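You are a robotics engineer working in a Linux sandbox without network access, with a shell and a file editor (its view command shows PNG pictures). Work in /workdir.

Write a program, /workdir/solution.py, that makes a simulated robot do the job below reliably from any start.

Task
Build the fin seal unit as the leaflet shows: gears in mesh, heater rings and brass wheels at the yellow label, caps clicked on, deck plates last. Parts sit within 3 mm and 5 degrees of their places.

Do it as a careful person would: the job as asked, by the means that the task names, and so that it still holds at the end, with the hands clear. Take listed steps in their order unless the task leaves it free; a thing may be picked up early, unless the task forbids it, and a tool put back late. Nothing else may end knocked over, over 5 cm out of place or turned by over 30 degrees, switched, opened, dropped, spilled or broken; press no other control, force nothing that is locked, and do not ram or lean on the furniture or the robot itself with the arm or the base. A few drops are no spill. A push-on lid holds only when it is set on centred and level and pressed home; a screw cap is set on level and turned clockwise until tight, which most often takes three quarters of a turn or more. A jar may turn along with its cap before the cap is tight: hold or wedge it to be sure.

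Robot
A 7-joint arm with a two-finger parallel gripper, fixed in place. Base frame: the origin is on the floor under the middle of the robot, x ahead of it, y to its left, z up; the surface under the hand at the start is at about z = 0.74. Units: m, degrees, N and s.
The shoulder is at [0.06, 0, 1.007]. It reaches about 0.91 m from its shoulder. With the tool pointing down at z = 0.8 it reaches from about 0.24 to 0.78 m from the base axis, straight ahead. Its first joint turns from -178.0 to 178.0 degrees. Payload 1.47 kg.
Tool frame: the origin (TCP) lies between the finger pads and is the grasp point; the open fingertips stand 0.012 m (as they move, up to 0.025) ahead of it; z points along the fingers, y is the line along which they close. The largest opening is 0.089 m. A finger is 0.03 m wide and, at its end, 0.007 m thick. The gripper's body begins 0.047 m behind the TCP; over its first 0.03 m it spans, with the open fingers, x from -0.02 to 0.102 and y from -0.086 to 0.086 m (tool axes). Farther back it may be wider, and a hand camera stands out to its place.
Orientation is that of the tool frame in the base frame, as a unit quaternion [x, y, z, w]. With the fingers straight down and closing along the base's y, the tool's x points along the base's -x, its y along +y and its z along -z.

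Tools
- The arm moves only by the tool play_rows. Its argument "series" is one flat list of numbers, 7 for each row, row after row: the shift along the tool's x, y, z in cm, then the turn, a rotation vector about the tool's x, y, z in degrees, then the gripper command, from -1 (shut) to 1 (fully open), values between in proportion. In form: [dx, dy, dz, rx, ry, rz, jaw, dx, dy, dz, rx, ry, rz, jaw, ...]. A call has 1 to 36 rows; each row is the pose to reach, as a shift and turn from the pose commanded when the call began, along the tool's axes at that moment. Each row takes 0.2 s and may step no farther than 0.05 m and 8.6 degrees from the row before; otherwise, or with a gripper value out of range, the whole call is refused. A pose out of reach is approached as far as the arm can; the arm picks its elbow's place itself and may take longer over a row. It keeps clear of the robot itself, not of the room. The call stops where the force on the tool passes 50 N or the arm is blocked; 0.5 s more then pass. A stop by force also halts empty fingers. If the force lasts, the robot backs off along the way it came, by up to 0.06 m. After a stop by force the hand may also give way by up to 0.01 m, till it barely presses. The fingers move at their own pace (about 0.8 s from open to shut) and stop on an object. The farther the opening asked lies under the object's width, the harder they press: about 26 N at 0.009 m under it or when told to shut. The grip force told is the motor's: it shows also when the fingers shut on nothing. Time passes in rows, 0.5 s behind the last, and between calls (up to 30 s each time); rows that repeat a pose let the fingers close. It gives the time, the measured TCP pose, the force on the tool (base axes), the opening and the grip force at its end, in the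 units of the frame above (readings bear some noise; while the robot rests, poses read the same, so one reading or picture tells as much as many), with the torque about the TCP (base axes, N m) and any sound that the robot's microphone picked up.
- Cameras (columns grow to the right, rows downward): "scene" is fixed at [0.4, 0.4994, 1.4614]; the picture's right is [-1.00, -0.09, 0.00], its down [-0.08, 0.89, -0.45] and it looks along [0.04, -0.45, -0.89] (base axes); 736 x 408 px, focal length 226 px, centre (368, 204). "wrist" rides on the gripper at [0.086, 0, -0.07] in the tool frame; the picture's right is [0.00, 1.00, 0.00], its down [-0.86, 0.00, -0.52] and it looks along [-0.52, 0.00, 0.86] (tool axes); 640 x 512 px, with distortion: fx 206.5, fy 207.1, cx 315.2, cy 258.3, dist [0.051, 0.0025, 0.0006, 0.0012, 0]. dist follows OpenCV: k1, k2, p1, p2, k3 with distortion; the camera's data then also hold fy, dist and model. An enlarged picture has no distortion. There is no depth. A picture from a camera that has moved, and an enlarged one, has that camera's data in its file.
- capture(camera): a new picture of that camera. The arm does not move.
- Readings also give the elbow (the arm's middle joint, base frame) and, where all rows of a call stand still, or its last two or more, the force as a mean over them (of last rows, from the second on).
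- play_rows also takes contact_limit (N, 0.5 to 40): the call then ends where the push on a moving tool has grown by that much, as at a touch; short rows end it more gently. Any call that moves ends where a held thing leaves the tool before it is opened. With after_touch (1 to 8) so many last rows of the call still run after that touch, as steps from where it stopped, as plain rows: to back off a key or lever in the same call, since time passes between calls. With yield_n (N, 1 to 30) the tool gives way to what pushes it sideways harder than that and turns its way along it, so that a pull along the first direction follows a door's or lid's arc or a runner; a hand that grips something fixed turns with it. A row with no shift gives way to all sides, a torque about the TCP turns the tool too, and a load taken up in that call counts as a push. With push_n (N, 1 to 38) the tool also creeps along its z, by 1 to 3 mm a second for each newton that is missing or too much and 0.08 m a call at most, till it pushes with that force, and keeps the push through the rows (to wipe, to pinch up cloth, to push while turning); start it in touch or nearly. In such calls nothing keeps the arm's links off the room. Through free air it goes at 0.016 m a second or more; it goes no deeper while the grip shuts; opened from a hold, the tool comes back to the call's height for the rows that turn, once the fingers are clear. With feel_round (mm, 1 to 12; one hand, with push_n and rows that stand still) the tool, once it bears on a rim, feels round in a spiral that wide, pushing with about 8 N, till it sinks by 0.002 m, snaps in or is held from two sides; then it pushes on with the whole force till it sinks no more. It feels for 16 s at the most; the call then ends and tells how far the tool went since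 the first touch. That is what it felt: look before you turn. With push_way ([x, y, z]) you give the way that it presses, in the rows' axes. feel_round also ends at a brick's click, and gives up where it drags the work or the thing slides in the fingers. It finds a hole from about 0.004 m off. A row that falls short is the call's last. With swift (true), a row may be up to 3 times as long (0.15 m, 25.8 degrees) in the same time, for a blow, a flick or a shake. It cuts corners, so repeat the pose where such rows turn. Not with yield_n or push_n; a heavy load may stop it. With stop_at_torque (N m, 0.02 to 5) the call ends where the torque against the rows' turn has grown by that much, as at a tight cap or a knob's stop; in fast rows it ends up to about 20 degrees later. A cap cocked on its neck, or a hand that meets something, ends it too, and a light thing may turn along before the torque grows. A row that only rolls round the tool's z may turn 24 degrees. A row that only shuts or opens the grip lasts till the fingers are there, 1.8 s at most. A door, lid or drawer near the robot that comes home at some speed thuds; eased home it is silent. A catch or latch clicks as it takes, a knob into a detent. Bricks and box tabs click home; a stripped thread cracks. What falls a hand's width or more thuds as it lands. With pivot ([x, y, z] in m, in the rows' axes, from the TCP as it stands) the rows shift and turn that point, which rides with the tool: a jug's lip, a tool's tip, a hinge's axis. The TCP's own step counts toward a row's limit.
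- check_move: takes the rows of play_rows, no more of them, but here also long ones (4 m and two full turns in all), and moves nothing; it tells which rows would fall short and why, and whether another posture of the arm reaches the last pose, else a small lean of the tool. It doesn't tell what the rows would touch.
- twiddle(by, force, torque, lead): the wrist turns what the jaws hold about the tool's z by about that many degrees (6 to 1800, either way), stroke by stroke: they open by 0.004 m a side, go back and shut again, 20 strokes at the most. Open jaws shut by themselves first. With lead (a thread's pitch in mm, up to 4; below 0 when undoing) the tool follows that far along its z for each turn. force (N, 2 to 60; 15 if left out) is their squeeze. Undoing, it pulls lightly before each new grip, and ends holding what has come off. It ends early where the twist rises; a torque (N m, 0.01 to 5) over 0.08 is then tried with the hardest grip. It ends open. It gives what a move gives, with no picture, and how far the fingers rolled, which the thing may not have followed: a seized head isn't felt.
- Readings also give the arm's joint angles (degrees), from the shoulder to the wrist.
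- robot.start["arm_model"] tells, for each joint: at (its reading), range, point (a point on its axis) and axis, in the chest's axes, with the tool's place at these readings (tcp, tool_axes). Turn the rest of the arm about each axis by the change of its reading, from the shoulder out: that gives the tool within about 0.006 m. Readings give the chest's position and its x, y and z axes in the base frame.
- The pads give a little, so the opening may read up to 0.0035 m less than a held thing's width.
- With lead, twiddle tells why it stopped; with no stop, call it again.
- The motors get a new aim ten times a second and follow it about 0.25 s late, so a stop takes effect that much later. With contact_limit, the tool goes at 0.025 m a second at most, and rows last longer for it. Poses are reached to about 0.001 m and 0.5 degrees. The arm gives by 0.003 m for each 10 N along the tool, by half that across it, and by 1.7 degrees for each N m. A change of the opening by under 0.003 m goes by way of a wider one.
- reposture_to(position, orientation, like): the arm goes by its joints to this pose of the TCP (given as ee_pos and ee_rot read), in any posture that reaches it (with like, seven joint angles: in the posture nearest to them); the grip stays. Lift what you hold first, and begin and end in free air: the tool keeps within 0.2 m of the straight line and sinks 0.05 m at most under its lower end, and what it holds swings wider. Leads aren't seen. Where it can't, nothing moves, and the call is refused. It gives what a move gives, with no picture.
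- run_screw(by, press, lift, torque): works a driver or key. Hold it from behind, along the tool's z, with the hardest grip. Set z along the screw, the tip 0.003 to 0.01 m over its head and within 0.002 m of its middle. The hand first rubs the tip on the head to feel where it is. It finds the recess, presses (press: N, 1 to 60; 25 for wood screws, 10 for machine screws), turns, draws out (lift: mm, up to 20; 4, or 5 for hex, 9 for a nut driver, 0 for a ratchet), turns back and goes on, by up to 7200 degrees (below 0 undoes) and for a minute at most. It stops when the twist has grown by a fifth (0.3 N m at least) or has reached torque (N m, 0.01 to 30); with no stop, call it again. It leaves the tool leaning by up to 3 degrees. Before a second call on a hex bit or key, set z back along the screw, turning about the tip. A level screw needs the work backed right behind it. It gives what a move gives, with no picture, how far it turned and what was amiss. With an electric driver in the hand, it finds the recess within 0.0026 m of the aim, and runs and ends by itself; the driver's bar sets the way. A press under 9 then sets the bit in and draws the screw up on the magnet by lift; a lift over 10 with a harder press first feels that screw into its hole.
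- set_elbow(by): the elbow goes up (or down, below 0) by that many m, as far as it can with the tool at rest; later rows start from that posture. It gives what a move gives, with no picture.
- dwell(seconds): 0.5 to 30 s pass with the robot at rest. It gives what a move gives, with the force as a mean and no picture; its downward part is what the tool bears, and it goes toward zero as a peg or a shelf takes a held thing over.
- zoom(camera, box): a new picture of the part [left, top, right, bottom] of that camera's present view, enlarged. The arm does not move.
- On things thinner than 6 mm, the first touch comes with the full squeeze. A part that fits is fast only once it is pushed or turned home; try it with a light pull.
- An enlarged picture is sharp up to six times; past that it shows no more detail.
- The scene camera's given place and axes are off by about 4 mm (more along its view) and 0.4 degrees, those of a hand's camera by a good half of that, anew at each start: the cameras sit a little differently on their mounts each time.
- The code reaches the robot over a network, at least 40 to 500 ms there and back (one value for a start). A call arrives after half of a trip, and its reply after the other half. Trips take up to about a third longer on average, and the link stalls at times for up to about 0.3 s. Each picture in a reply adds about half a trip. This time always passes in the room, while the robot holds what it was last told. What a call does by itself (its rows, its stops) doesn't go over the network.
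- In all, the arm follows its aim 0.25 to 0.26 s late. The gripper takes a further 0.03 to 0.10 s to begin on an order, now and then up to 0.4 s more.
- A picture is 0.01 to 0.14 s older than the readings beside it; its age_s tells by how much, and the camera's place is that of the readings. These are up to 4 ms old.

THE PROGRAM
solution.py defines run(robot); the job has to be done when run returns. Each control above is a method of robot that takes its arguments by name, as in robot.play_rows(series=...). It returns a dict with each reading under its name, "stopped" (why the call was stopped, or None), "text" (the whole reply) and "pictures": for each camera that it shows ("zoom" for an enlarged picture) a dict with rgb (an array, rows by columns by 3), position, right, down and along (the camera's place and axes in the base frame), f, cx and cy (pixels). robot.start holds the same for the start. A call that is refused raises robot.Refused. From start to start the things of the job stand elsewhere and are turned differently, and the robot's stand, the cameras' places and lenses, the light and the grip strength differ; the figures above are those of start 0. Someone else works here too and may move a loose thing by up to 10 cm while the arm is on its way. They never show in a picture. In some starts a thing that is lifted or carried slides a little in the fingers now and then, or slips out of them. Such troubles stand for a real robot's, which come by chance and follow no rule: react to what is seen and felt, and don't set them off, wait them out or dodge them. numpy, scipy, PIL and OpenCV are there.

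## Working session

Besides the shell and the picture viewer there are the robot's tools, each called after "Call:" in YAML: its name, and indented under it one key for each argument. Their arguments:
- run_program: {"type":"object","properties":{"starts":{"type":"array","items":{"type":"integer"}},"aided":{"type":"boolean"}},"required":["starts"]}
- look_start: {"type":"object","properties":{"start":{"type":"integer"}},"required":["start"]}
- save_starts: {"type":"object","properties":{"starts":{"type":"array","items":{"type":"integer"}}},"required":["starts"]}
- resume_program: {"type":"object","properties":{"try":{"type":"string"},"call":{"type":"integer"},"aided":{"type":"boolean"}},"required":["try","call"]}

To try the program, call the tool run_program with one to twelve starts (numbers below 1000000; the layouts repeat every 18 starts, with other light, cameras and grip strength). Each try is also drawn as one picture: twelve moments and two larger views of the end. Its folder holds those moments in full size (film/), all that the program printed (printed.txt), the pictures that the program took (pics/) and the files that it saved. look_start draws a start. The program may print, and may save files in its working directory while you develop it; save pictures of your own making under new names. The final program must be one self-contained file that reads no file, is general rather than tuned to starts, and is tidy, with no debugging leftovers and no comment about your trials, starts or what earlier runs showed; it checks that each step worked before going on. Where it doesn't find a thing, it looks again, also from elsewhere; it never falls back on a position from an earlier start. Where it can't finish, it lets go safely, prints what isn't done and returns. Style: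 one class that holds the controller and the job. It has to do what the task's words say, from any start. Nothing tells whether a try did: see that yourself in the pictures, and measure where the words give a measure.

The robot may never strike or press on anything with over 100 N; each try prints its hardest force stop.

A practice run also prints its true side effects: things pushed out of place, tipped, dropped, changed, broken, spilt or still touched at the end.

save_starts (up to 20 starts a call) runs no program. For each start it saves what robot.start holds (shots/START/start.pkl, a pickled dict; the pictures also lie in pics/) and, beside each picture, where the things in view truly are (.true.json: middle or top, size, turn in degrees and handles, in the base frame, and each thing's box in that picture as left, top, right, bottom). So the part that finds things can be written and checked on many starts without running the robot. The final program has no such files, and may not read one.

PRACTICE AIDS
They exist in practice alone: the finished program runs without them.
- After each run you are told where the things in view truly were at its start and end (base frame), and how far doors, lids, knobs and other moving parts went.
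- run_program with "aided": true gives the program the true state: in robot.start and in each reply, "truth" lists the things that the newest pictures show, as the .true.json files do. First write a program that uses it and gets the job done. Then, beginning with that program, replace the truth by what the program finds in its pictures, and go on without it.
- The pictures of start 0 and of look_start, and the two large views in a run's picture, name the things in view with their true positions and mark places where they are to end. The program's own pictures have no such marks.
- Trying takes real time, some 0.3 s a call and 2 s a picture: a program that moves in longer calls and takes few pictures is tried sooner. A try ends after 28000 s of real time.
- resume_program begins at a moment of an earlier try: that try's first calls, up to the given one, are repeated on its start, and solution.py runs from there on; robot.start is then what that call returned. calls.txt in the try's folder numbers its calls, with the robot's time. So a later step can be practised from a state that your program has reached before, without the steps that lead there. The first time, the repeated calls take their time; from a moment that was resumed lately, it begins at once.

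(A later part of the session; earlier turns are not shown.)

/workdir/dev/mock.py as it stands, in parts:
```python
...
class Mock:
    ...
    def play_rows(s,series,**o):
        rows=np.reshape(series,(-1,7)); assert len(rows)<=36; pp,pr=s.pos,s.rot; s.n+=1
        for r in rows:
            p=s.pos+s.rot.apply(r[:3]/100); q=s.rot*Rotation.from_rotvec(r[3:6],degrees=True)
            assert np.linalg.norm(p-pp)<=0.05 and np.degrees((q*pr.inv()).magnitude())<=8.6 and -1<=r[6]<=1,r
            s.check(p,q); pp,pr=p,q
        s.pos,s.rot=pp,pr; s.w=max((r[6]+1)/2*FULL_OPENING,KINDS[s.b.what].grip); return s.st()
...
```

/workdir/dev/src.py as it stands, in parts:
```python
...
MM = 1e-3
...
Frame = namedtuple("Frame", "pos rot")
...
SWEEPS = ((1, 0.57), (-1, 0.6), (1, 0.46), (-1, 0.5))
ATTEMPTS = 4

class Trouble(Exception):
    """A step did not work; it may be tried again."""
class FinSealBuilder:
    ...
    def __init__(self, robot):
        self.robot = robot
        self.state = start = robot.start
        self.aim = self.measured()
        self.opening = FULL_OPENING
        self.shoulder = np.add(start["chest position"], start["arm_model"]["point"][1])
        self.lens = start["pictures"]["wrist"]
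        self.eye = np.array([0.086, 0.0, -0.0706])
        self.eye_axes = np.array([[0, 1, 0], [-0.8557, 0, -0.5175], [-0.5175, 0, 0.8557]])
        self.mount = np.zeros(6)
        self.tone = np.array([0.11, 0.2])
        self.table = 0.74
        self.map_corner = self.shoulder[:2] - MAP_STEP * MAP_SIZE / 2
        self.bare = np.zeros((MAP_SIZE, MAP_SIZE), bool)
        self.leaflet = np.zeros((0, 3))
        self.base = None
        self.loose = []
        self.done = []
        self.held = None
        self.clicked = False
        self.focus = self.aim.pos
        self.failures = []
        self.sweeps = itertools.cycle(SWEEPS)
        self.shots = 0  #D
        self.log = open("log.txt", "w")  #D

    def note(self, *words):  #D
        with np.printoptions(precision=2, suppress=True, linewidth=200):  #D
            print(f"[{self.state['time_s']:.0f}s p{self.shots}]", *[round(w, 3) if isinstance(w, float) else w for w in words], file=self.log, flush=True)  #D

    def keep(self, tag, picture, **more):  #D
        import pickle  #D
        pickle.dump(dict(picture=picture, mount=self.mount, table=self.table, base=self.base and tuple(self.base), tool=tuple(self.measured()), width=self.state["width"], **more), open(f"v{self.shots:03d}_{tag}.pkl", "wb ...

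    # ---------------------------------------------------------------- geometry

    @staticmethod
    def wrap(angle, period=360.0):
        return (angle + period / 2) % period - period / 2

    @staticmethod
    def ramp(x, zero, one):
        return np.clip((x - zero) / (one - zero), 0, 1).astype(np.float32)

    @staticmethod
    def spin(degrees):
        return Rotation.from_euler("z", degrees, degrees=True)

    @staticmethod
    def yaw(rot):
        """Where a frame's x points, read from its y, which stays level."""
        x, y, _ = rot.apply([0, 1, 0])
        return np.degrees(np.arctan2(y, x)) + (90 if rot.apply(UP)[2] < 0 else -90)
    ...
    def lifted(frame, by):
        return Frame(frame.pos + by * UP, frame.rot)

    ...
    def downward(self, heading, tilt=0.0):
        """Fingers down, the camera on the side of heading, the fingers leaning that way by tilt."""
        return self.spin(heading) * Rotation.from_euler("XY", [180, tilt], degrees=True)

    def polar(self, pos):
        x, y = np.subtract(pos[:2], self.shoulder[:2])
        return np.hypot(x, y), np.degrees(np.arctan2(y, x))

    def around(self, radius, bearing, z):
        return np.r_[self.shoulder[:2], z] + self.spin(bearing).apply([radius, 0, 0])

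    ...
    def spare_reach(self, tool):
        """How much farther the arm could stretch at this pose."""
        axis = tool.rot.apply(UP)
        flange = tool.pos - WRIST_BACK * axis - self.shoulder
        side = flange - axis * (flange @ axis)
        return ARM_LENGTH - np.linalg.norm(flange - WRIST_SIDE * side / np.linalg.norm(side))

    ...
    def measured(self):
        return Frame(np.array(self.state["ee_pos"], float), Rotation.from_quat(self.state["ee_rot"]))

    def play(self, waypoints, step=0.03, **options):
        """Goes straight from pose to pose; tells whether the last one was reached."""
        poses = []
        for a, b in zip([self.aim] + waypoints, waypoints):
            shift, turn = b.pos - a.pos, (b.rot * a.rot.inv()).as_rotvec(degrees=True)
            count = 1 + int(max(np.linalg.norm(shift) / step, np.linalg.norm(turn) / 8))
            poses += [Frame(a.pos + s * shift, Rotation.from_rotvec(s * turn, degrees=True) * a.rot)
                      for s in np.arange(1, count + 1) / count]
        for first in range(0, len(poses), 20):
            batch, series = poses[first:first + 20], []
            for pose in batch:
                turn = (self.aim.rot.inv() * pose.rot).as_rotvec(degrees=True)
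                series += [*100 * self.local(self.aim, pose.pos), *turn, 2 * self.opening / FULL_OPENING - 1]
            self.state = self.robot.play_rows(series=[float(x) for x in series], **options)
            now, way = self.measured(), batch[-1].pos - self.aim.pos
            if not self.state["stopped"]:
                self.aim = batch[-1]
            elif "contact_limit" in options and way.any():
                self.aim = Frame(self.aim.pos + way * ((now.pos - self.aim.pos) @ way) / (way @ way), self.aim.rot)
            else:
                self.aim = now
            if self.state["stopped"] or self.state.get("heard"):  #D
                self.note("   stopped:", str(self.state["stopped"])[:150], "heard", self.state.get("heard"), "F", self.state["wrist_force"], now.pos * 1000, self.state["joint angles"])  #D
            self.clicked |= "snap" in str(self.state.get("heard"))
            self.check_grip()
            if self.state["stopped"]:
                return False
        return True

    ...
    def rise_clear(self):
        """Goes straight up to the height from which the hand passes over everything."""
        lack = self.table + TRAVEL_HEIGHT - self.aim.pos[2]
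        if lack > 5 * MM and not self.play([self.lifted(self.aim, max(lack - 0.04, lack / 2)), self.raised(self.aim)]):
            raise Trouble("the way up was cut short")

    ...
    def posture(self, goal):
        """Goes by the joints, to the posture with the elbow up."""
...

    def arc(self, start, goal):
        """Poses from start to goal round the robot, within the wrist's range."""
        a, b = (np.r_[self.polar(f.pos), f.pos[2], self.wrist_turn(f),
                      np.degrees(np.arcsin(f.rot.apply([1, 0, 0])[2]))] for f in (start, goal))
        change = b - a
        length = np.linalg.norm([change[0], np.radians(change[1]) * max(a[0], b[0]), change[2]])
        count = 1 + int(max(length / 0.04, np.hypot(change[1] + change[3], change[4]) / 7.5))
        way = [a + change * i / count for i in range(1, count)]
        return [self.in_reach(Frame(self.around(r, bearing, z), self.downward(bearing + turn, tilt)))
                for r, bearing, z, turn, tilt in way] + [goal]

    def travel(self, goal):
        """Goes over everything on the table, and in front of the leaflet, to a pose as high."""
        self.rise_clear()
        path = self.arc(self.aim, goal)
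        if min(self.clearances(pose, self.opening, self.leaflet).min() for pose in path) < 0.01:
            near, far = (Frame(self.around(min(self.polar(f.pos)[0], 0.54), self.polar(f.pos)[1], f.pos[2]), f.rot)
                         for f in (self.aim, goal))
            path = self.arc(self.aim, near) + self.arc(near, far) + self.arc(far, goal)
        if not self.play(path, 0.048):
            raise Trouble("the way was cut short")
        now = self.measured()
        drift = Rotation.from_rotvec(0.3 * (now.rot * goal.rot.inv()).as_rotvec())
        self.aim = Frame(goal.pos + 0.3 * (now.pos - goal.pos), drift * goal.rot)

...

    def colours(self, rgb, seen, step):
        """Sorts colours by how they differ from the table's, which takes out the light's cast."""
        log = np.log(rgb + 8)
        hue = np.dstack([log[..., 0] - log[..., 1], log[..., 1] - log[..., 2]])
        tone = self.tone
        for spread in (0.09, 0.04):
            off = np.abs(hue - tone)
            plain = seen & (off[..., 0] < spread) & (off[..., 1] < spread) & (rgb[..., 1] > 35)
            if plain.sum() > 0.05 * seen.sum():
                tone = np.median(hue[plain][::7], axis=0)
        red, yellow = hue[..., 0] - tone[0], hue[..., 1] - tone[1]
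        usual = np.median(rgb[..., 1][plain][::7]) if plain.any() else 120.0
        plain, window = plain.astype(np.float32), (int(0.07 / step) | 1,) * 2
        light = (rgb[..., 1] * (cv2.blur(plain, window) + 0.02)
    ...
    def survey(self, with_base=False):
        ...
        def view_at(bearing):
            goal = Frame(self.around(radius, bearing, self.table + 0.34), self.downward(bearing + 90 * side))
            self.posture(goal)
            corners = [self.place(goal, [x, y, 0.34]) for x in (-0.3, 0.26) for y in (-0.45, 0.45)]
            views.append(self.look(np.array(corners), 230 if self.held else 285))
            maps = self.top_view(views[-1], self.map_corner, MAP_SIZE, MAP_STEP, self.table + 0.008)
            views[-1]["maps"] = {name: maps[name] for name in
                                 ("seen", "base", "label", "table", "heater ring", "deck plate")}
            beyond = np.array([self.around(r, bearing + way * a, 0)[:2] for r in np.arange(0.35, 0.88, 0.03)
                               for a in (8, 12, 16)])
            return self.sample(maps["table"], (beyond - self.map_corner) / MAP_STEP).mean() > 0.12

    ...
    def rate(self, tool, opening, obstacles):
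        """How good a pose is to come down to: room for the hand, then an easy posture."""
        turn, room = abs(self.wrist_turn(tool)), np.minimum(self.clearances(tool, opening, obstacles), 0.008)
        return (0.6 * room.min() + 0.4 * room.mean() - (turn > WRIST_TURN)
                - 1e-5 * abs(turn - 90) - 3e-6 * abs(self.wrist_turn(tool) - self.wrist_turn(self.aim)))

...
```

```bash
cd /workdir; sed -n 830,1240p dev/src.py
```

```text
        turned = [Frame(self.base.pos, self.spin(t) * self.base.rot) for t in np.arange(-3, 3.1, 0.5)]
        frame = self.best_match(views[2], "base", turned, self.grid(12 * MM, MM))
        for ranges in ((6, 6, 4), (3, 2, 1.5, 1, 1)):
            frame, share = self.fit(views, "base", frame, (0.01, 0.01, 0.01 * first, 0, 0, 3),
                                    np.multiply(ranges, MM), calibrate=first)
        self.note("calibrated", share, frame.pos * 1000, self.yaw(frame.rot), np.degrees(self.mount[:3]), self.mount[3:] * 1000)  #D
        if share > 0.5:
            self.base, self.table = frame, frame.pos[2]
        elif first:
            self.mount = np.zeros(6)
        return share > 0.5

    def locate_base(self):
        """Measures the base where it is thought to be; if it is not there, searches for it."""
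        if self.base is not None and self.measure_base():
            return
        for _ in SWEEPS:
            self.survey(with_base=True)
            if self.base is not None and self.measure_base():
                return
        raise Trouble("the base was not found")

    def look_round(self, point):
        """Maps the parts near the point anew, from higher up and from two sides."""
        bearing = self.polar(point)[1]
        for turn in (90, -90):
            self.travel(self.overlook(np.r_[point[:2], self.table], bearing + turn, 0, 0.36))
            self.remember(self.sight(self.flat(point), 0.24, 300))

    # ---------------------------------------------------------------- picking

    def seat(self, slot):
        return self.chain(self.base, Frame(np.r_[slot.xy, slot.z], self.spin(slot.turn)))

    def grasp(self, name, frame, heading, tilt=0.0):
        """The tool's pose for taking the part, the fingertips' lowest corner just over its floor."""
        kind, lean = KINDS[name], np.radians(tilt)
        point = self.place(frame, [0, np.mean(RAIL_Y) if name == "deck plate" else 0, 0])
        tip = point + (kind.floor + 3.2 * MM + 0.015 * np.sin(lean)) * UP
        if tilt:
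            tip += self.spin(heading).apply([0.0105 * np.cos(lean), 0, 0])
        rot = self.downward(heading, tilt)
        return Frame(tip - self.fingertip(kind.grip) * rot.apply(UP), rot)

    def raised(self, tool):
        return self.in_reach(Frame(np.r_[tool.pos[:2], self.table + TRAVEL_HEIGHT], tool.rot))

    def rate(self, tool, opening, obstacles):
        """How good a pose is to come down to: room for the hand, then an easy posture."""
        turn, room = abs(self.wrist_turn(tool)), np.minimum(self.clearances(tool, opening, obstacles), 0.008)
        return (0.6 * room.min() + 0.4 * room.mean() - (turn > WRIST_TURN)
                - 1e-5 * abs(turn - 90) - 3e-6 * abs(self.wrist_turn(tool) - self.wrist_turn(self.aim)))

    def failed_at(self, point):
        """The tool's poses in the attempts that failed at this place."""
        return [tool for place, tool in self.failures if np.linalg.norm(place[:2] - point[:2]) < 0.015]

    def choose_grasp(self, part):
        """The heading and tilt for taking a part; the hand leans only for what lies far out."""
        name, frame = part["name"], part["frame"]
        bearing = self.polar(frame.pos)[1]
        if name == "deck plate":
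            ways = [(self.yaw(frame.rot) + turn, 0) for turn in (0, 180)]
        else:
            ways = [(bearing + turn, 0) for turn in range(-160, 161, 10)]
            ways += [(bearing + turn, tilt) for turn in range(-30, 31, 10) for tilt in (20, 30, 40, 50)]
        obstacles, opening = self.obstacles(part), KINDS[name].grip + 0.012
        tried = [self.yaw(tool.rot) for tool in self.failed_at(frame.pos)]

        def rating(way):
            (heading, tilt), tool = way, self.grasp(name, frame, *way)
            lack = min(self.spare_reach(tool), self.spare_reach(self.lifted(tool, 0.06)), 0)
            return (self.rate(tool, opening, obstacles) + 30 * lack - 0.007 * (tilt > 0) - 1e-5 * abs(tilt - 35)
                    - 0.002 * sum(abs(self.wrap(heading - before)) < 45 for before in tried))

        self.note("grasp way", np.array(max(ways, key=rating)) - [bearing, 0], "rating", 1000 * max(map(rating, ways)), "r", self.polar(frame.pos)[0])  #D
        return max(ways, key=rating)

    def sight(self, frame, half, lowest_row=400):
        """Looks round a place; gives the parts that lie there."""
        view = self.look(self.place(frame, self.circle(0, 0, 0.01, half)[:, :3]), lowest_row)
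        found = self.round_parts(view, frame.pos, half)
        if half > PLATE_HALF[0] + 0.02:
            corner, size = frame.pos[:2] - 0.28, int(0.56 / MAP_STEP)
            maps = self.top_view(view, corner, size, MAP_STEP, self.table + 0.01)
            found += self.plates(maps["deck plate"], maps["seen"], corner)
        self.note("sight", [(p["name"][:5], round(p["score"], 2), *np.round(p["frame"].pos[:2] * 1000).astype(int).tolist()) for p in found])  #D
        return found

    def find(self, name):
        """The clearest part of that kind; if none is known, it is looked for."""
        def rank(part):
            return part["score"] - 0.12 * len(self.failed_at(part["frame"].pos))

        for search, least in enumerate((0.6, 0.3)):
            if search:
                self.survey()
            best = max((part for part in self.loose if part["name"] == name), key=rank, default=None)
            if best and rank(best) > least:
                return best
        raise Trouble(f"no {name} was found")

    def approach(self, part):
        """Brings the hand over the part and sees whether it still lies there; gives it as now seen."""
        name, self.focus = part["name"], part["frame"].pos
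        self.opening = FULL_OPENING
        self.travel(self.raised(self.grasp(name, part["frame"], *self.choose_grasp(part))))
        found = self.sight(part["frame"], 0.18 if name == "deck plate" else 0.125)
        self.loose = [other for other in self.loose if other is not part]
        self.remember(found)
        same = [other for other in self.loose if other["name"] == name and any(other is f for f in found)]
        if not same:
            raise Trouble(f"the {name} is not where it was seen")
        part = max(same, key=lambda p: p["score"] - 2 * np.linalg.norm(p["frame"].pos - self.focus))
        self.focus = part["frame"].pos
        return part

    def examine(self, part):
        """Measures a loose part in a close picture."""
        name, frame = part["name"], part["frame"]
        frame, share = self.measure(self.look(self.span(name, frame, 0.011)), name, frame)
        self.note("measured", name, share, frame.pos * 1000, self.yaw(frame.rot), "moved", (frame.pos - part["frame"].pos) * 1000)  #D
        if share < 0.3:
            raise Trouble(f"the {name} is not where it was seen")
        part["frame"] = frame

    def pick(self, part):
        """Takes the part from the table; gives the tilt that this needed."""
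        part = self.approach(part)
        name, kind = part["name"], KINDS[part["name"]]
        if name == "deck plate":
            self.examine(part)
        heading, tilt = self.choose_grasp(part)
        tool = self.grasp(name, part["frame"], heading, tilt)
        self.travel(self.raised(tool))
        self.opening = kind.grip + 0.012
        if not self.play([self.lifted(tool, 0.04)], contact_limit=8):
            raise Trouble(f"something stands over the {name}")
        self.examine(part)
        if name == "deck plate":
            heading += self.wrap(self.yaw(part["frame"].rot) - heading, 180)
        tool = self.grasp(name, part["frame"], heading, tilt)
        self.settle(self.lifted(tool, 0.022), 0.8 * MM)
        if not self.rise(tool.pos[2] - self.measured().pos[2], contact_limit=6):
            raise Trouble(f"the fingers met something beside the {name}")
        self.set_fingers(0.0)
        self.note("gripped", self.state["width"], self.state["grasp_force"], self.state["wrist_force"], self.state["moment"], self.local(self.measured(), tool.pos) * 1000)  #D
        if abs(self.state["width"] - kind.grip + MM) > 3 * MM:
            raise Trouble(f"the {name} is not between the fingers")
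        meant = self.chain(self.invert(tool), part["frame"])
        x, _, z = self.local(self.measured(), part["frame"].pos)
        self.held = Held(name, Frame(np.array([x, meant.pos[1], z]), meant.rot))
        self.loose = [other for other in self.loose if other is not part]
        self.look(self.span(name, part["frame"], 0.008))  #D
        return tilt

    def fetch(self, name):
        """Gets a part of that kind upright into the hand; one from far out is first brought nearer."""
        part = self.find(name)
        while self.pick(part):
            part = self.put_down()

    # ---------------------------------------------------------------- putting down

    def free_spot(self):
        """The tool's pose for laying the part in the hand on a bare place, well within reach."""
        name, hold = self.held
        room = cv2.distanceTransform(self.bare.astype(np.uint8), cv2.DIST_L2, 3) * MAP_STEP
        obstacles, turn = self.obstacles(), self.wrist_turn(self.aim)
        tilt = np.degrees(np.arcsin(self.aim.rot.apply([1, 0, 0])[2]))
        here, best = self.polar(self.aim.pos)[1], (-np.inf, None)
        for radius, bearing in itertools.product(np.arange(0.4, 0.68, 0.02), here + np.arange(-70, 71, 2.5)):
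            spot, rot = self.around(radius, bearing, self.table), self.downward(bearing + turn, tilt)
            rim = self.place(Frame(spot, rot * hold.rot), self.outline(name)[::3])[:, :2]
            gap = self.sample(room, (rim - self.map_corner) / MAP_STEP).min()
            if gap > 0.008 and (radius > 0.45 or tilt < 10):
                gap = min(gap, np.linalg.norm(obstacles[::2, None, :2] - rim, axis=2).min())
                tool = Frame(spot - rot.apply(hold.pos), rot)
                rating = (min(gap, 0.04) + min(*self.clearances(tool, KINDS[name].grip + 0.012, obstacles), 0.02)
                          - 0.02 * np.linalg.norm(tool.pos[:2] - self.aim.pos[:2]))
                if gap > 0.008 and rating > best[0]:
                    best = rating, tool
        if best[1] is None:
            raise Trouble("there is no free place on the table")
        return best[1]

    def put_down(self):
        """Lays the part in the hand on a free place; gives it as a loose part."""
        name, hold = self.held
        for _ in range(3):
            tool = self.free_spot()
            self.travel(self.raised(tool))
            self.play([self.lifted(tool, 0.06), self.lifted(tool, -4 * MM)], contact_limit=4)
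            frame = self.chain(self.measured(), hold)
            self.note("put down", frame.pos * 1000, self.state["joint angles"])  #D
            if frame.pos[2] < self.table + 0.01 + 0.02 * (name == "deck plate"):
                break
            col, row = ((frame.pos[:2] - self.map_corner) / MAP_STEP).astype(int)
            self.bare[row - 10:row + 11, col - 10:col + 11] = False
        self.let_go()
        part = {"name": name, "frame": self.flat(frame.pos, self.yaw(frame.rot)), "score": 1.0}
        self.loose.append(part)
        return part

    def let_go(self):
        """Opens the fingers just clear of whatever is between them and goes up."""
        self.held = None
        self.set_fingers(min(max(self.state["width"] + 0.009, self.opening), FULL_OPENING))
        self.rise_clear()

    # ---------------------------------------------------------------- fitting

    def tool_for(self, goal):
        """The tool's pose that brings the part in the hand to the goal."""
        return self.leaned(self.chain(goal, self.invert(self.held.frame)), goal.pos)

    def choose_pose(self, slot):
        """Of the turns at which the part fits its place, the one that leaves the hand most room."""
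        kind, seat = KINDS[slot.name], self.seat(slot)
        turns = [0] if slot.name == "deck plate" else np.arange(0, 360, 360 / (kind.teeth or 45))
        tools = [self.tool_for(Frame(seat.pos, self.spin(turn) * seat.rot)) for turn in turns]
        obstacles = self.obstacles(slot)
        tool = max(tools, key=lambda tool: self.rate(tool, kind.grip + 0.008, obstacles))
        self.note("place rating", 1000 * self.rate(tool, kind.grip + 0.008, obstacles), self.wrist_turn(tool), self.polar(tool.pos)[0], 1000 * np.minimum(self.clearances(tool, kind.grip + 0.008, obstacles), 0.02), "lean", np.degrees(np.arccos(-tool.rot.apply(UP)[2] - 1e-9)))  #D
        return tool

    def base_in_place(self):
        """Whether a look past the held part shows the base where it was."""
        view = self.look(self.span("base", self.base, 0.01), 230)
        frame, share = self.fit([view], "base", self.base, (3 * MM, 3 * MM, 0, 0, 0, 2), (2 * MM, MM, MM))
        self.note("base", share, self.local(self.base, frame.pos) * 1000, self.yaw(frame.rot) - self.yaw(self.base.rot))  #D
        return share > 0.35 and np.linalg.norm(frame.pos - self.base.pos) < 1.2 * MM

    def measure_hold(self):
        """Measures how the part sits in the fingers now: it may have turned, slid or tipped on the way."""
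        (name, hold), tool = self.held, self.measured()
        kind, frame = KINDS[name], self.chain(tool, hold)
        view = self.look(self.span(name, frame, 0.01))
        phases = np.arange(-4, 5) * 40 / kind.teeth if kind.teeth else [0]
        slides = self.grid(9 * MM, 0.5 * MM)[:, [0, 2, 1]]
        ranges, turn = (MM, 0.7 * MM, 0.5 * MM), 3.0 if kind.teeth else 0.0

        def spun(frame):
            return [Frame(frame.pos, frame.rot * self.spin(phase)) for phase in phases]

        level = self.best_match(view, name, spun(frame), tool.rot.apply(slides[np.abs(slides[:, 2]) < 1e-6]))
        level, share = self.fit([view], name, level, (2 * MM, 0.5 * MM, 0.05 * MM, 0, 0, turn), ranges, tool.rot)
        tips = [self.turned(level, tool.pos, tool.rot.apply([0, tip, 0])) for tip in np.arange(-20, 21, 2.5)]
        free = self.best_match(view, name, tips, tool.rot.apply(slides))
        free = self.best_match(view, name, spun(free), tool.rot.apply(self.grid(MM, 0.5 * MM)[:, [0, 2, 1]]))
        free, free_share = self.fit([view], name, free, (2 * MM, 0.5 * MM, 2 * MM, 0, 2, turn), ranges, tool.rot)
        for f, sh in ((level, share), (free, free_share)):  #D
            self.note("hold", sh, (self.local(tool, f.pos) - hold.pos) * 1000, (tool.rot.inv() * f.rot * hold.rot.inv()).as_rotvec(degrees=True), "w", self.state["width"])  #D
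        now = self.chain(self.invert(tool), free if free_share > share + 0.15 else level)
        now.pos[1] = hold.pos[1]
        self.held = Held(name, now)
        middle = self.place(now, [0, 0, kind.height])
        if max(share, free_share) < 0.4 or abs(middle[0]) > 8 * MM or now.rot.apply(UP)[2] > -np.cos(np.radians(6)):
            raise Trouble(f"the {name} sits badly in the fingers")

    def lower(self, tool):
        """Lowers the part toward its seat until it bears; gives the height that is left."""
        self.rise(tool.pos[2] - self.measured().pos[2] - 2.5 * MM, contact_limit=6)
        left = self.measured().pos[2] - tool.pos[2]
        self.note("  down", self.local(tool, self.measured().pos) * 1000, self.state["wrist_force"], self.state["moment"])  #D
        return left

    def wiggle(self, slot, on_top):
        """Presses lightly and works the part about, till the bore or the teeth find their way."""
        teeth, start = KINDS[slot.name].teeth, self.aim
        pivot = self.place(start, self.held.frame.pos)
        swing = 180 / teeth if teeth and not on_top else 0.8
        reach = 2 * MM if on_top else 0.6 * MM
        poses = []
        for angle in np.linspace(0, 4 * np.pi, 19):
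            pose = self.turned(start, pivot, swing * np.sin(angle / 2) * UP)
            poses.append(Frame(pose.pos + reach * np.array([np.cos(angle), np.sin(angle), 0]) - 1.5 * MM * UP, pose.rot))
        self.play(poses + [start])

    def press(self, reach):
        """Presses down, at most twice, until a click is heard."""
        for depth in (reach, 4 * MM):
            if not self.clicked:
                self.rise(-depth, contact_limit=24)
                self.note("  press", self.local(self.base, self.measured().pos) * 1000, self.state["wrist_force"], self.clicked)  #D

    def press_from_above(self, slot):
        """Presses a cap that has not clicked in the grip with the shut fingertips."""
        self.set_fingers(0.0)
        top = self.seat(slot).pos + (KINDS["cap"].height + self.fingertip(0.0)) * UP
        self.settle(Frame(top + 0.01 * UP, self.aim.rot))
        self.press(0.018)
        self.rise_clear()
        if not self.clicked:
            print("A cap is pressed onto its shaft but was not heard to click.")

    def insert(self, slot, tool):
        """Brings the part down its shaft or onto its pins; tells whether it got to its seat."""
        entry = {"idler": STUB_TOP, "deck plate": PIN_TOP}.get(slot.name, SHAFT_TOP) - slot.z
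        home = 4 * MM if slot.name == "cap" else 1.8 * MM
        self.play([self.lifted(tool, entry + 0.012)], contact_limit=6)
        self.measure_hold()
        tool = self.nearest_pose(slot, tool)
        self.settle(self.lifted(tool, entry + 4 * MM), lever=0.15 if slot.name == "deck plate" else 0.06)
        self.note("over", self.local(self.measured(), self.lifted(tool, entry + 4 * MM).pos) * 1000, self.state["joint angles"])  #D
        self.clicked = False
        left = self.lower(tool)
        for _ in range(2):
            if left > home:
                self.wiggle(slot, left > entry - 2 * MM)
                left = self.lower(tool)
        return left <= home

    def install(self, slot):
        """Carries the part in the hand to the unit and leaves it on its seat."""
        self.focus = self.seat(slot).pos
        self.travel(self.raised(self.choose_pose(slot)))
        if not self.base_in_place():
            self.locate_base()
            self.travel(self.raised(self.choose_pose(slot)))
        tool = self.choose_pose(slot)
        if not any(self.insert(slot, tool) for _ in range(3)):
            raise Trouble(f"the {slot.name} does not go home")
        if slot.name == "cap":
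            self.press(8 * MM)
        self.done.append(slot)
        self.let_go()
        if slot.name == "cap" and not self.clicked:
            self.press_from_above(slot)
        self.look(self.span(slot.name, self.seat(slot), 0.03))  #D

    def nearest_pose(self, slot, tool):
        """The pose next to the given one that brings the part, as it is now held, to its seat."""
        seat, kind = self.seat(slot), KINDS[slot.name]
        turn = self.yaw(tool.rot * self.held.frame.rot) - self.yaw(seat.rot)
        turn -= self.wrap(turn, 360 / kind.teeth if kind.teeth else 360 if slot.name == "deck plate" else 1)
        return self.tool_for(Frame(seat.pos, self.spin(turn) * seat.rot))

    # ---------------------------------------------------------------- the job

    def recover(self):
        """Frees the hand after a step that did not work, and sees how things lie now."""
        self.failures.append((self.focus, self.aim))
        if self.held:
            self.focus = self.put_down()["frame"].pos
        else:
            self.let_go()
            self.opening = FULL_OPENING
            self.look_round(self.focus)

    def fill(self, slot):
        """Fetches and fits one part, trying again where a step does not work."""
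        for attempt in range(ATTEMPTS):
            try:
                if attempt:
                    self.recover()
                self.fetch(slot.name)
                self.install(slot)
            except (Trouble, self.robot.Refused) as trouble:
                print(f"{slot.name}: {trouble}")
                self.note("TROUBLE", trouble)  #D
            if slot in self.done:
                return
        raise Trouble(f"the {slot.name} could not be fitted")

    def withdraw(self):
        """Lays down whatever is held and takes the hand up and away from the unit."""
        if self.held:
            self.put_down()
        self.let_go()
        bearing = self.polar(self.aim.pos)[1]
        self.travel(Frame(self.around(0.4, bearing, self.table + 0.28), self.downward(bearing + 90)))

    def build(self):
        try:
            self.locate_base()
            for slot in SLOTS:
                self.note("==", slot)  #D
                self.fill(slot)
        except (Trouble, self.robot.Refused) as trouble:
            print(f"Stopped: {trouble}. Not fitted:", ", ".join(slot.name for slot in SLOTS[len(self.done):]))
        try:
            self.withdraw()
        except (Trouble, self.robot.Refused) as trouble:
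            print(f"The hand could not withdraw: {trouble}")


def run(robot):
    FinSealBuilder(robot).build()
```

```bash
cd /workdir; ls runs | tail -30; ls runs/012_start47 | head -20; grep -E "over |posture|put down" runs/012_start47/log.txt | cut -c1-170 | head -50
```

```text
007_start1
008_start18
008_start19
008_start20
008_start21
008_start22
008_start23
008_start24
008_start25
008_start26
009_start27
009_start28
009_start29
009_start30
009_start31
009_start32
009_start33
009_start34
009_start35
010_start1
011_start40
011_start45
012_start36
012_start38
012_start39
012_start41
012_start42
012_start43
012_start47
012_start48
calls.txt
film
film.png
log.txt
pics
printed.txt
solution.py
v001_view_at.pkl
v002_view_at.pkl
v003_view_at.pkl
v004_view_at.pkl
v005_view_at.pkl
v006_view_at.pkl
v007_view_at.pkl
v008_measure_base.pkl
v009_measure_base.pkl
v010_measure_base.pkl
v011_measure_base.pkl
v012_measure_base.pkl
v013_sight.pkl
[6s p0]    posture None [-28.7, 19.9, 7.0, 72.7, -2.4, 87.6, -88.6]
[8s p1]    posture None [-4.2, 19.9, 3.7, 72.6, -1.5, 87.6, -89.2]
[10s p2]    posture None [19.3, 19.8, 1.3, 72.8, -0.3, 87.5, -89.8]
[11s p3]    posture None [41.1, 19.5, 1.9, 73.1, -0.8, 87.5, -89.6]
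[14s p4]    posture None [63.2, 19.9, 1.8, 72.7, -0.6, 87.5, -89.6]
[17s p5]    posture None [-44.6, 19.8, -1.2, 72.8, 0.4, 87.3, -90.2]
[20s p6]    posture None [-70.0, 19.9, 3.3, 72.7, -1.0, 87.5, -89.4]
[113s p22] over [-0.11 -0.15  0.2 ] [-27.2, 24.1, 12.6, 105.8, -6.8, 50.6, 96.5]
[145s p28] over [ 1.18 -0.59  0.39] [-25.8, 33.1, 13.4, 91.8, -8.6, 55.8, -85.0]
[193s p38] over [-0.54  0.27 -1.08] [-129.3, -46.9, 109.2, 105.9, 49.5, 65.1, 59.1]
[224s p44] over [-0.4   0.19  0.01] [-153.3, -38.0, 138.1, 93.7, 28.9, 59.8, -118.1]
[256s p50] over [-0.44  0.11  0.03] [-155.8, -43.1, 136.1, 93.6, 33.8, 57.7, -127.5]
```

```bash
cd /workdir; cat dev/mock.py | head -120; cat dev/build.py; cat dev/tr.sh; cat dev/sh.py; cat dev/off.py
```

```text
from off import *
class Refused(Exception): pass
class Mock:
    Refused=Refused
    def __init__(s):
        s.start=pickle.load(open('/workdir/shots/0/start.pkl','rb')); s.pos=np.array(s.start['ee_pos']); s.rot=Rotation.from_quat(s.start['ee_rot']); s.w=0.088; s.worst={}; s.n=0
    def st(s): return dict(s.start,ee_pos=s.pos.tolist(),ee_rot=s.rot.as_quat().tolist(),width=s.w,stopped=None,heard='snap')
    def check(s,p,r):
        b=s.b; f=Frame(p,r); who=b.what
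        for k,v in (('reach',b.spare_reach(f)*1000),('leaf',b.clearances(f,b.opening or s.w,b.leaflet).min()*1000),('turn',165-abs(b.wrist_turn(f))),('rmin',b.polar(p)[0]*1000)):
            if v<s.worst.get(k,(1e9,))[0]: s.worst[k]=(round(v,1),who)
    def play_rows(s,series,**o):
        rows=np.reshape(series,(-1,7)); assert len(rows)<=36; pp,pr=s.pos,s.rot; s.n+=1
        for r in rows:
            p=s.pos+s.rot.apply(r[:3]/100); q=s.rot*Rotation.from_rotvec(r[3:6],degrees=True)
            assert np.linalg.norm(p-pp)<=0.05 and np.degrees((q*pr.inv()).magnitude())<=8.6 and -1<=r[6]<=1,r
            s.check(p,q); pp,pr=p,q
        s.pos,s.rot=pp,pr; s.w=max((r[6]+1)/2*FULL_OPENING,KINDS[s.b.what].grip); return s.st()
    def reposture_to(s,position,orientation,like): s.pos=np.array(position); s.rot=Rotation.from_quat(orientation); s.check(s.pos,s.rot); return s.st()
class B(FinSealBuilder):
    what='cap'
    def look(s,*a): return None
    def survey(s,with_base=False):
        if s.base is None:
            d=s.d; s.base=Frame(*d['base']); s.loose=[dict(name=n,frame=Frame(*f),score=max(sc,.7)) for n,f,sc in d['loose']]; s.leaflet=d['leaflet']; s.bare=d['bare']
        else: s.loose.append(dict(name=s.what,frame=s.flat([.5,.45]),score=.9))
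    def best_match(s,v,n,frames,sh): return frames[len(frames)//2]
    def fit(s,v,n,frame,*a,**k): s.mount=np.ones(6); return frame,0.9
    def measure(s,v,n,f): return f,0.9
    def sight(s,frame,half,*a): return [dict(p) for p in s.loose if np.linalg.norm(p['frame'].pos-frame.pos)<half]
    def fill(s,slot): s.what=slot.name; super().fill(slot)
for k in (map(int,sys.argv[1].split(',')) if len(sys.argv)>1 else range(18)):
    os.chdir('/tmp'); m=Mock(); b=B(m); m.b=b; b.d=pickle.load(open(f'/workdir/pics/lay{k:02d}.pkl','rb')); b.log=io.StringIO(); t=time.time(); b.build()
    L=b.log.getvalue().splitlines(); open(f'/tmp/mock{k}.txt','w').write('\n'.join(L))
    g=[float(l.split('rating')[1].split()[0]) for l in L if 'grasp way' in l]; p=[float(l.split('rating')[1].split()[0]) for l in L if 'place rating' in l]
    print(k,len(b.done),'grasp',np.round(sorted(set(g))[:2],1),'place',np.round(sorted(set(p))[:2],1),'pd',sum('put down' in l for l in L),m.worst,round(time.time()-t))
import sys,re
s=open('/workdir/dev/src.py').read()
if len(sys.argv)>1 and sys.argv[1]=='final':
    s=''.join(l for l in s.splitlines(True) if not l.rstrip().endswith('#D'))
    s=re.sub(r'\n{3,}(?=    )','\n\n',s)
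open('/workdir/solution.py','w').write(s)
#!/bin/bash
# usage: tr.sh runglob before after
for r in runs/$1; do echo "#### $r"; grep -vE "^(time_s|ee_|wrist_|moment|width|grasp_f|joint|elbow|chest|stopped in|heard)|time_s|place rating|grasp way" $r/log.txt | sed -e 's/stopped in row/row/; s/the force on the tool changed.*tool got/touch/; s/; the commanded pose is now the measured one//' | grep -B${2:-3} -A${3:-3} TROUBLE | cut -c1-${4:-170}; done
from off import *
run,tag=sys.argv[1:3]; cols=int(sys.argv[3]) if len(sys.argv)>3 else 5; sc=float(sys.argv[4]) if len(sys.argv)>4 else 0.5
fs=[]
for t in tag.split(','):
    if t[0].isdigit():
        a,_,b=t.partition('-'); fs+=[f for k in range(int(a),int(b or a)+1) for f in glob.glob(f'runs/{run}/v{k:03d}_*.pkl')]
    else: fs+=sorted(glob.glob(f'runs/{run}/v*_{t}.pkl'))
sheet([(pickle.load(open(f,'rb'))['picture']['rgb'],os.path.basename(f)[:-4]) for f in fs],'pics/a.png',cols,sc)
import sys,glob,pickle,time,json,os,io; sys.path.insert(0,'/workdir/dev')
from src import *
import src
from PIL import Image
class Fake:
    def __init__(s): s.start=pickle.load(open('/workdir/shots/0/start.pkl','rb'))
def make():
    cwd=os.getcwd(); os.chdir('/tmp'); b=FinSealBuilder(Fake()); os.chdir(cwd); b.log=sys.stdout; return b
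def view(b,f):
    d=pickle.load(open(f,'rb')); b.mount=d['mount'].copy(); b.table=d['table']; b.base=d['base'] and Frame(*d['base'])
    b.state=dict(b.state,ee_pos=d['tool'][0],ee_rot=d['tool'][1].as_quat(),width=d['width'])
    b.held=d.get("held") and Held(d["held"][0],Frame(*d["held"][1])); b.done=[SLOTS[i] for i in d.get("done",[])]
    v=b.prepare(d['picture']); v['raw']=d['picture']['rgb']; return v
def draw(b,v,name,frame,gain=1):
    im=np.clip(v['raw'].astype(float)*gain,0,255).astype(np.uint8).copy(); e=b.visible(v,name,frame)
    for u in b.project(v,b.place(frame,e[:,:3])): cv2.circle(im,(int(round(u[0])),int(round(u[1]))),1,(0,255,0),-1)
    return im
def sheet(ims,out,cols=4,sc=0.6):
    w,h=int(640*sc),int(512*sc); rows=(len(ims)+cols-1)//cols; S=np.zeros((h*rows,w*cols,3),np.uint8)
    for i,im in enumerate(ims):
        t=None
        if isinstance(im,tuple): im,t=im
        k=min(w/im.shape[1],h/im.shape[0]); im=cv2.resize(im,None,fx=k,fy=k,interpolation=cv2.INTER_AREA)[:h,:w].copy()
        if t: cv2.putText(im,str(t),(3,13),0,0.45,(255,255,0),1)
        S[(i//cols)*h:(i//cols)*h+im.shape[0],(i%cols)*w:(i%cols)*w+im.shape[1]]=im
    Image.fromarray(S).save(out)
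```

```bash
cd /workdir; for r in runs/012_start{36,38,39,41,43,48} runs/011_start45; do echo $r $(grep -E " over " $r/log.txt | sed -e 's/.*\] \[//' | awk -F, '{printf "%d ", $3}'); done; sed -n '/p28/,/p38. over/p' runs/012_start47/log.txt | cut -c1-220; grep -n "" runs/012_start47/calls.txt | sed -n '60,100p' | cut -c1-150
```

```text
runs/012_start36 23 25 18 55 55 28 26 58 45 47 47 27 19 24 22 21 20 16 28 25
runs/012_start38 -1 -1 2 1 29 41 39 39 21 12 33 26 25 23 14 27 -10 -12 15 10 -3 21
runs/012_start39 4 1 1 -2 28 31 9 1 32 24 36 7 4 6 4 35 36 46 41
runs/012_start41 3 4 3 3 17 53 52 47 18 6 10 7 10 6 -20 57 53 132 100 99
runs/012_start43 11 10 36 36 45 48 55 42 45 48 55 31 42 59 63 36 12 13 12
runs/012_start48 -11 -12 -7 23 -1 3 1 -9 -10 -18 -22 -19 -29 -24 -29 -25 -29 -7 -5
runs/011_start45 -4 -2 -4 18 46 61 57 52 46 57 55 54 27 9 3 28 23 15 44
[141s p28] hold 0.866 [ 0.47 -0.19  0.01] [-0.  -0.   3.8] w 0.022
[141s p28] hold 0.854 [ 0.35 -0.19  0.12] [-0.   -0.09  3.81] w 0.022
[145s p28] over [ 1.18 -0.59  0.39] [-25.8, 33.1, 13.4, 91.8, -8.6, 55.8, -85.0]
[148s p28]    stopped: stopped in row 3: the force on the tool changed by as much as was asked; the commanded pose now lies on the row's line, as far along as the tool got heard None F [-0.6, 0.0, 0.3] [ 645.  -154.8  79
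[148s p28]   down [ 0.08  0.26 -0.49] [-0.6, 0.0, 0.3] [0.02, 0.02, -0.04]
[150s p29] == Slot(name='steel gear', xy=(-0.045, -0.025), z=0.017, turn=0)
[150s p29] grasp way [90.  0.] rating 7.65 r 0.352
[154s p30] sight [('steel', 0.66, 337, 216), ('space', 0.98, 424, 237)]
[154s p30] grasp way [90.  0.] rating 7.65 r 0.352
[159s p31] measured steel gear 0.112 [334.6  221.31 739.31] -0.319 moved [-2.55  4.94  0.  ]
[159s p31] TROUBLE the steel gear is not where it was seen
[163s p32] sight [('steel', 0.95, 390, 164), ('heate', 0.41, 422, 238), ('heate', 0.44, 424, 238), ('heate', 0.4, 422, 239), ('heate', 0.41, 424, 239), ('space', 1.0, 424, 238), ('cap', 0.99, 538, 245)]
[170s p33] sight [('steel', 1.0, 389, 166), ('steel', 1.0, 390, 166), ('heate', 0.4, 422, 239), ('space', 1.0, 422, 239), ('cap', 0.99, 538, 244)]
[170s p33] grasp way [-90.   0.] rating 7.642 r 0.368
[174s p34] sight [('steel', 0.92, 389, 167), ('space', 0.99, 422, 241)]
[174s p34] grasp way [-90.   0.] rating 7.65 r 0.369
[178s p35] measured steel gear 0.838 [389.44 166.61 739.31] 16.033 moved [ 0.73 -0.87  0.  ]
[183s p35] gripped 0.021 22.4 [-1.4, -0.2, 0.3] [-0.05, -0.04, 0.01] [-0.31  0.81  0.72]
[183s p36] place rating 3.61 -93.133 0.543 [20.   10.58  7.67  1.51 20.   20.  ] lean 0.003
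[187s p37] base 0.873 [ 0.83 -0.09  0.  ] -0.077
[187s p37] place rating 3.621 -93.133 0.543 [20.   10.58  7.67  1.51 20.   20.  ] lean 0.003
[189s p38] hold 0.846 [-0.13 -0.48 -0.02] [ 0.   -0.    2.49] w 0.021
[189s p38] hold 0.867 [ 0.14 -0.48 -0.32] [0.   0.09 2.49] w 0.021
[193s p38] over [-0.54  0.27 -1.08] [-129.3, -46.9, 109.2, 105.9, 49.5, 65.1, 59.1]
60:60 117.1 s play_rows
61:61 118.5 s play_rows
62:62 118.5 s zoom
63:63 123.3 s play_rows
64:64 125.7 s play_rows
65:65 125.7 s zoom
66:66 126.8 s play_rows
67:67 129.9 s play_rows
68:68 130.0 s zoom
69:69 131.4 s play_rows
70:70 132.2 s play_rows
71:71 133.6 s play_rows
72:72 134.6 s play_rows
73:73 134.7 s zoom
74:74 136.3 s play_rows
75:75 139.2 s play_rows
76:76 139.3 s zoom
77:77 140.8 s play_rows
78:78 140.9 s zoom
79:79 142.4 s play_rows
80:80 143.2 s play_rows
81:81 143.9 s play_rows
82:82 144.7 s play_rows
83:83 148.0 s play_rows
84:84 148.9 s play_rows
85:85 150.3 s play_rows
86:86 150.4 s zoom
87:87 154.4 s play_rows
88:88 154.5 s zoom
89:89 155.6 s play_rows
90:90 158.7 s play_rows
91:91 158.8 s zoom
92:92 160.2 s play_rows
93:93 161.5 s play_rows
94:94 162.9 s play_rows
95:95 163.0 s zoom
96:96 168.7 s play_rows
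97:97 170.3 s play_rows
98:98 170.4 s zoom
99:99 173.7 s play_rows
100:100 173.8 s zoom
```

```bash
cd /workdir; cp dev/src.py dev/src_v2.py; python3 - <<'E'
import re
s=open('dev/src.py').read()
def rep(a,b,n=1):
    global s
    assert s.count(a)==n,(a,s.count(a))
    s=s.replace(a,b)
rep("""        self.tone = np.array([0.11, 0.2])
""","""        # The table's hue in this light follows from that of the gripper's body, at the picture's foot.
        self.tone = np.median(self.hue(self.lens["rgb"][470:505, 200:440]), axis=(0, 1)) + [0.06, 0.16]
""")
rep("""    def colours(self, rgb, seen, step):
        \"\"\"Sorts colours by how they differ from the table's, which takes out the light's cast.\"\"\"
        log = np.log(rgb + 8)
        hue = np.dstack([log[..., 0] - log[..., 1], log[..., 1] - log[..., 2]])
        tone = self.tone
""","""    @staticmethod
    def hue(rgb):
        \"\"\"How red and how yellow each pixel is, whatever its brightness.\"\"\"
        return -np.diff(np.log(np.asarray(rgb, np.float32) + 8), axis=2)

    def colours(self, rgb, seen, step):
        \"\"\"Sorts colours by how they differ from the table's, which takes out the light's cast.\"\"\"
        hue, tone = self.hue(rgb), self.tone
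""")
rep("""    def arc(self, start, goal):""","""    def mend_posture(self):
        \"\"\"Brings the elbow back up, high over the table, where it has wandered to one side.\"\"\"
        if abs(self.state["joint angles"][2]) > (75 if self.held else 40):
            high = Frame(self.around(0.5, self.polar(self.aim.pos)[1], self.table + 0.28), self.aim.rot)
            self.note("   mend", self.state["joint angles"])  #D
            if self.play([high], 0.048):
                self.posture(high)

    def arc(self, start, goal):""")
rep("""        self.rise_clear()
        path = self.arc(self.aim, goal)
""","""        self.rise_clear()
        self.mend_posture()
        path = self.arc(self.aim, goal)
""")
rep("""        if not self.play(path, 0.048):
            raise Trouble("the way was cut short")
        now = self.measured()
""","""        arrived, now = self.play(path, 0.048), self.measured()
        if not arrived or np.linalg.norm(now.pos - goal.pos) > 0.015:
            self.aim = now
            raise Trouble("the way was cut short")
""")
rep("""            self.state = self.robot.play_rows(series=[float(x) for x in series], **options)
""","""            self.state = self.robot.play_rows(series=[float(x) for x in series], **options)
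""")
rep("""            goal = Frame(self.around(radius, bearing, self.table + 0.34), self.downward(bearing + 90 * side))
            self.posture(goal)
""","""            goal = Frame(self.around(radius, bearing, self.table + 0.34), self.downward(bearing + 90 * side))
            self.posture(goal)
""")
rep("""        if share < 0.3:
            raise Trouble(f"the {name} is not where it was seen")""","""        if share < 0.65:
            raise Trouble(f"the {name} is not where it was seen")""")
rep("""        home = 4 * MM if slot.name == "cap" else 1.8 * MM
""","""        home = {"cap": 4 * MM, "deck plate": 2.2 * MM}.get(slot.name, 3.5 * MM)
""")
rep("""            lack = min(self.spare_reach(tool), self.spare_reach(self.lifted(tool, 0.06)), 0)
            return (self.rate(tool, opening, obstacles) + 30 * lack - 0.007 * (tilt > 0) - 1e-5 * abs(tilt - 35)
""","""            spare = min(self.spare_reach(tool), self.spare_reach(self.lifted(tool, 0.06)))
            lack = 30 * min(spare, 0) + 0.5 * min(spare - 0.01, 0) * (tilt > 0)
            return (self.rate(tool, opening, obstacles) + lack - 0.006 * (tilt > 0) - 5e-5 * tilt
""")
rep("ATTEMPTS = 4","ATTEMPTS = 4")
open('dev/src.py','w').write(s)
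E
grep -n "def play" -A3 dev/src.py; grep -h "TROUBLE" runs/0*/log.txt | grep slipped | cut -c1-100; grep -n "stopped in\|commanded pose" runs/012_start47/log.txt | tail -3 | cut -c1-250
```

```text
275:    def play(self, waypoints, step=0.03, **options):
276-        """Goes straight from pose to pose; tells whether the last one was reached."""
277-        poses = []
278-        for a, b in zip([self.aim] + waypoints, waypoints):
[699s p128] TROUBLE the cap slipped out of the fingers
[191s p33] TROUBLE the steel gear slipped out of the fingers
[444s p89] TROUBLE the brass wheel slipped out of the fingers
[518s p93] TROUBLE the brass wheel slipped out of the fingers
[884s p163] TROUBLE the deck plate slipped out of the fingers
[486s p87] TROUBLE the green wheel slipped out of the fingers
[76s p15] TROUBLE the steel gear slipped out of the fingers
[178s p37] TROUBLE the steel gear slipped out of the fingers
60:[148s p28]    stopped: stopped in row 3: the force on the tool changed by as much as was asked; the commanded pose now lies on the row's line, as far along as the tool got heard None F [-0.6, 0.0, 0.3] [ 645.  -154.8  791.9] [-25.3, 38.4, 12.6, 93
81:[196s p38]    stopped: stopped in row 3: the force on the tool changed by as much as was asked; the commanded pose now lies on the row's line, as far along as the tool got heard None F [-0.4, 0.6, 0.3] [599.  -62.8 792.4] [-132.2, -51.7, 114.9, 10
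95:[226s p44]    stopped: stopped in row 3: the force on the tool changed by as much as was asked; the commanded pose now lies on the row's line, as far along as the tool got heard None F [-3.8, 2.7, -1.5] [648.9 -66.3 809.6] [-155.2, -41.4, 141.0, 9
```

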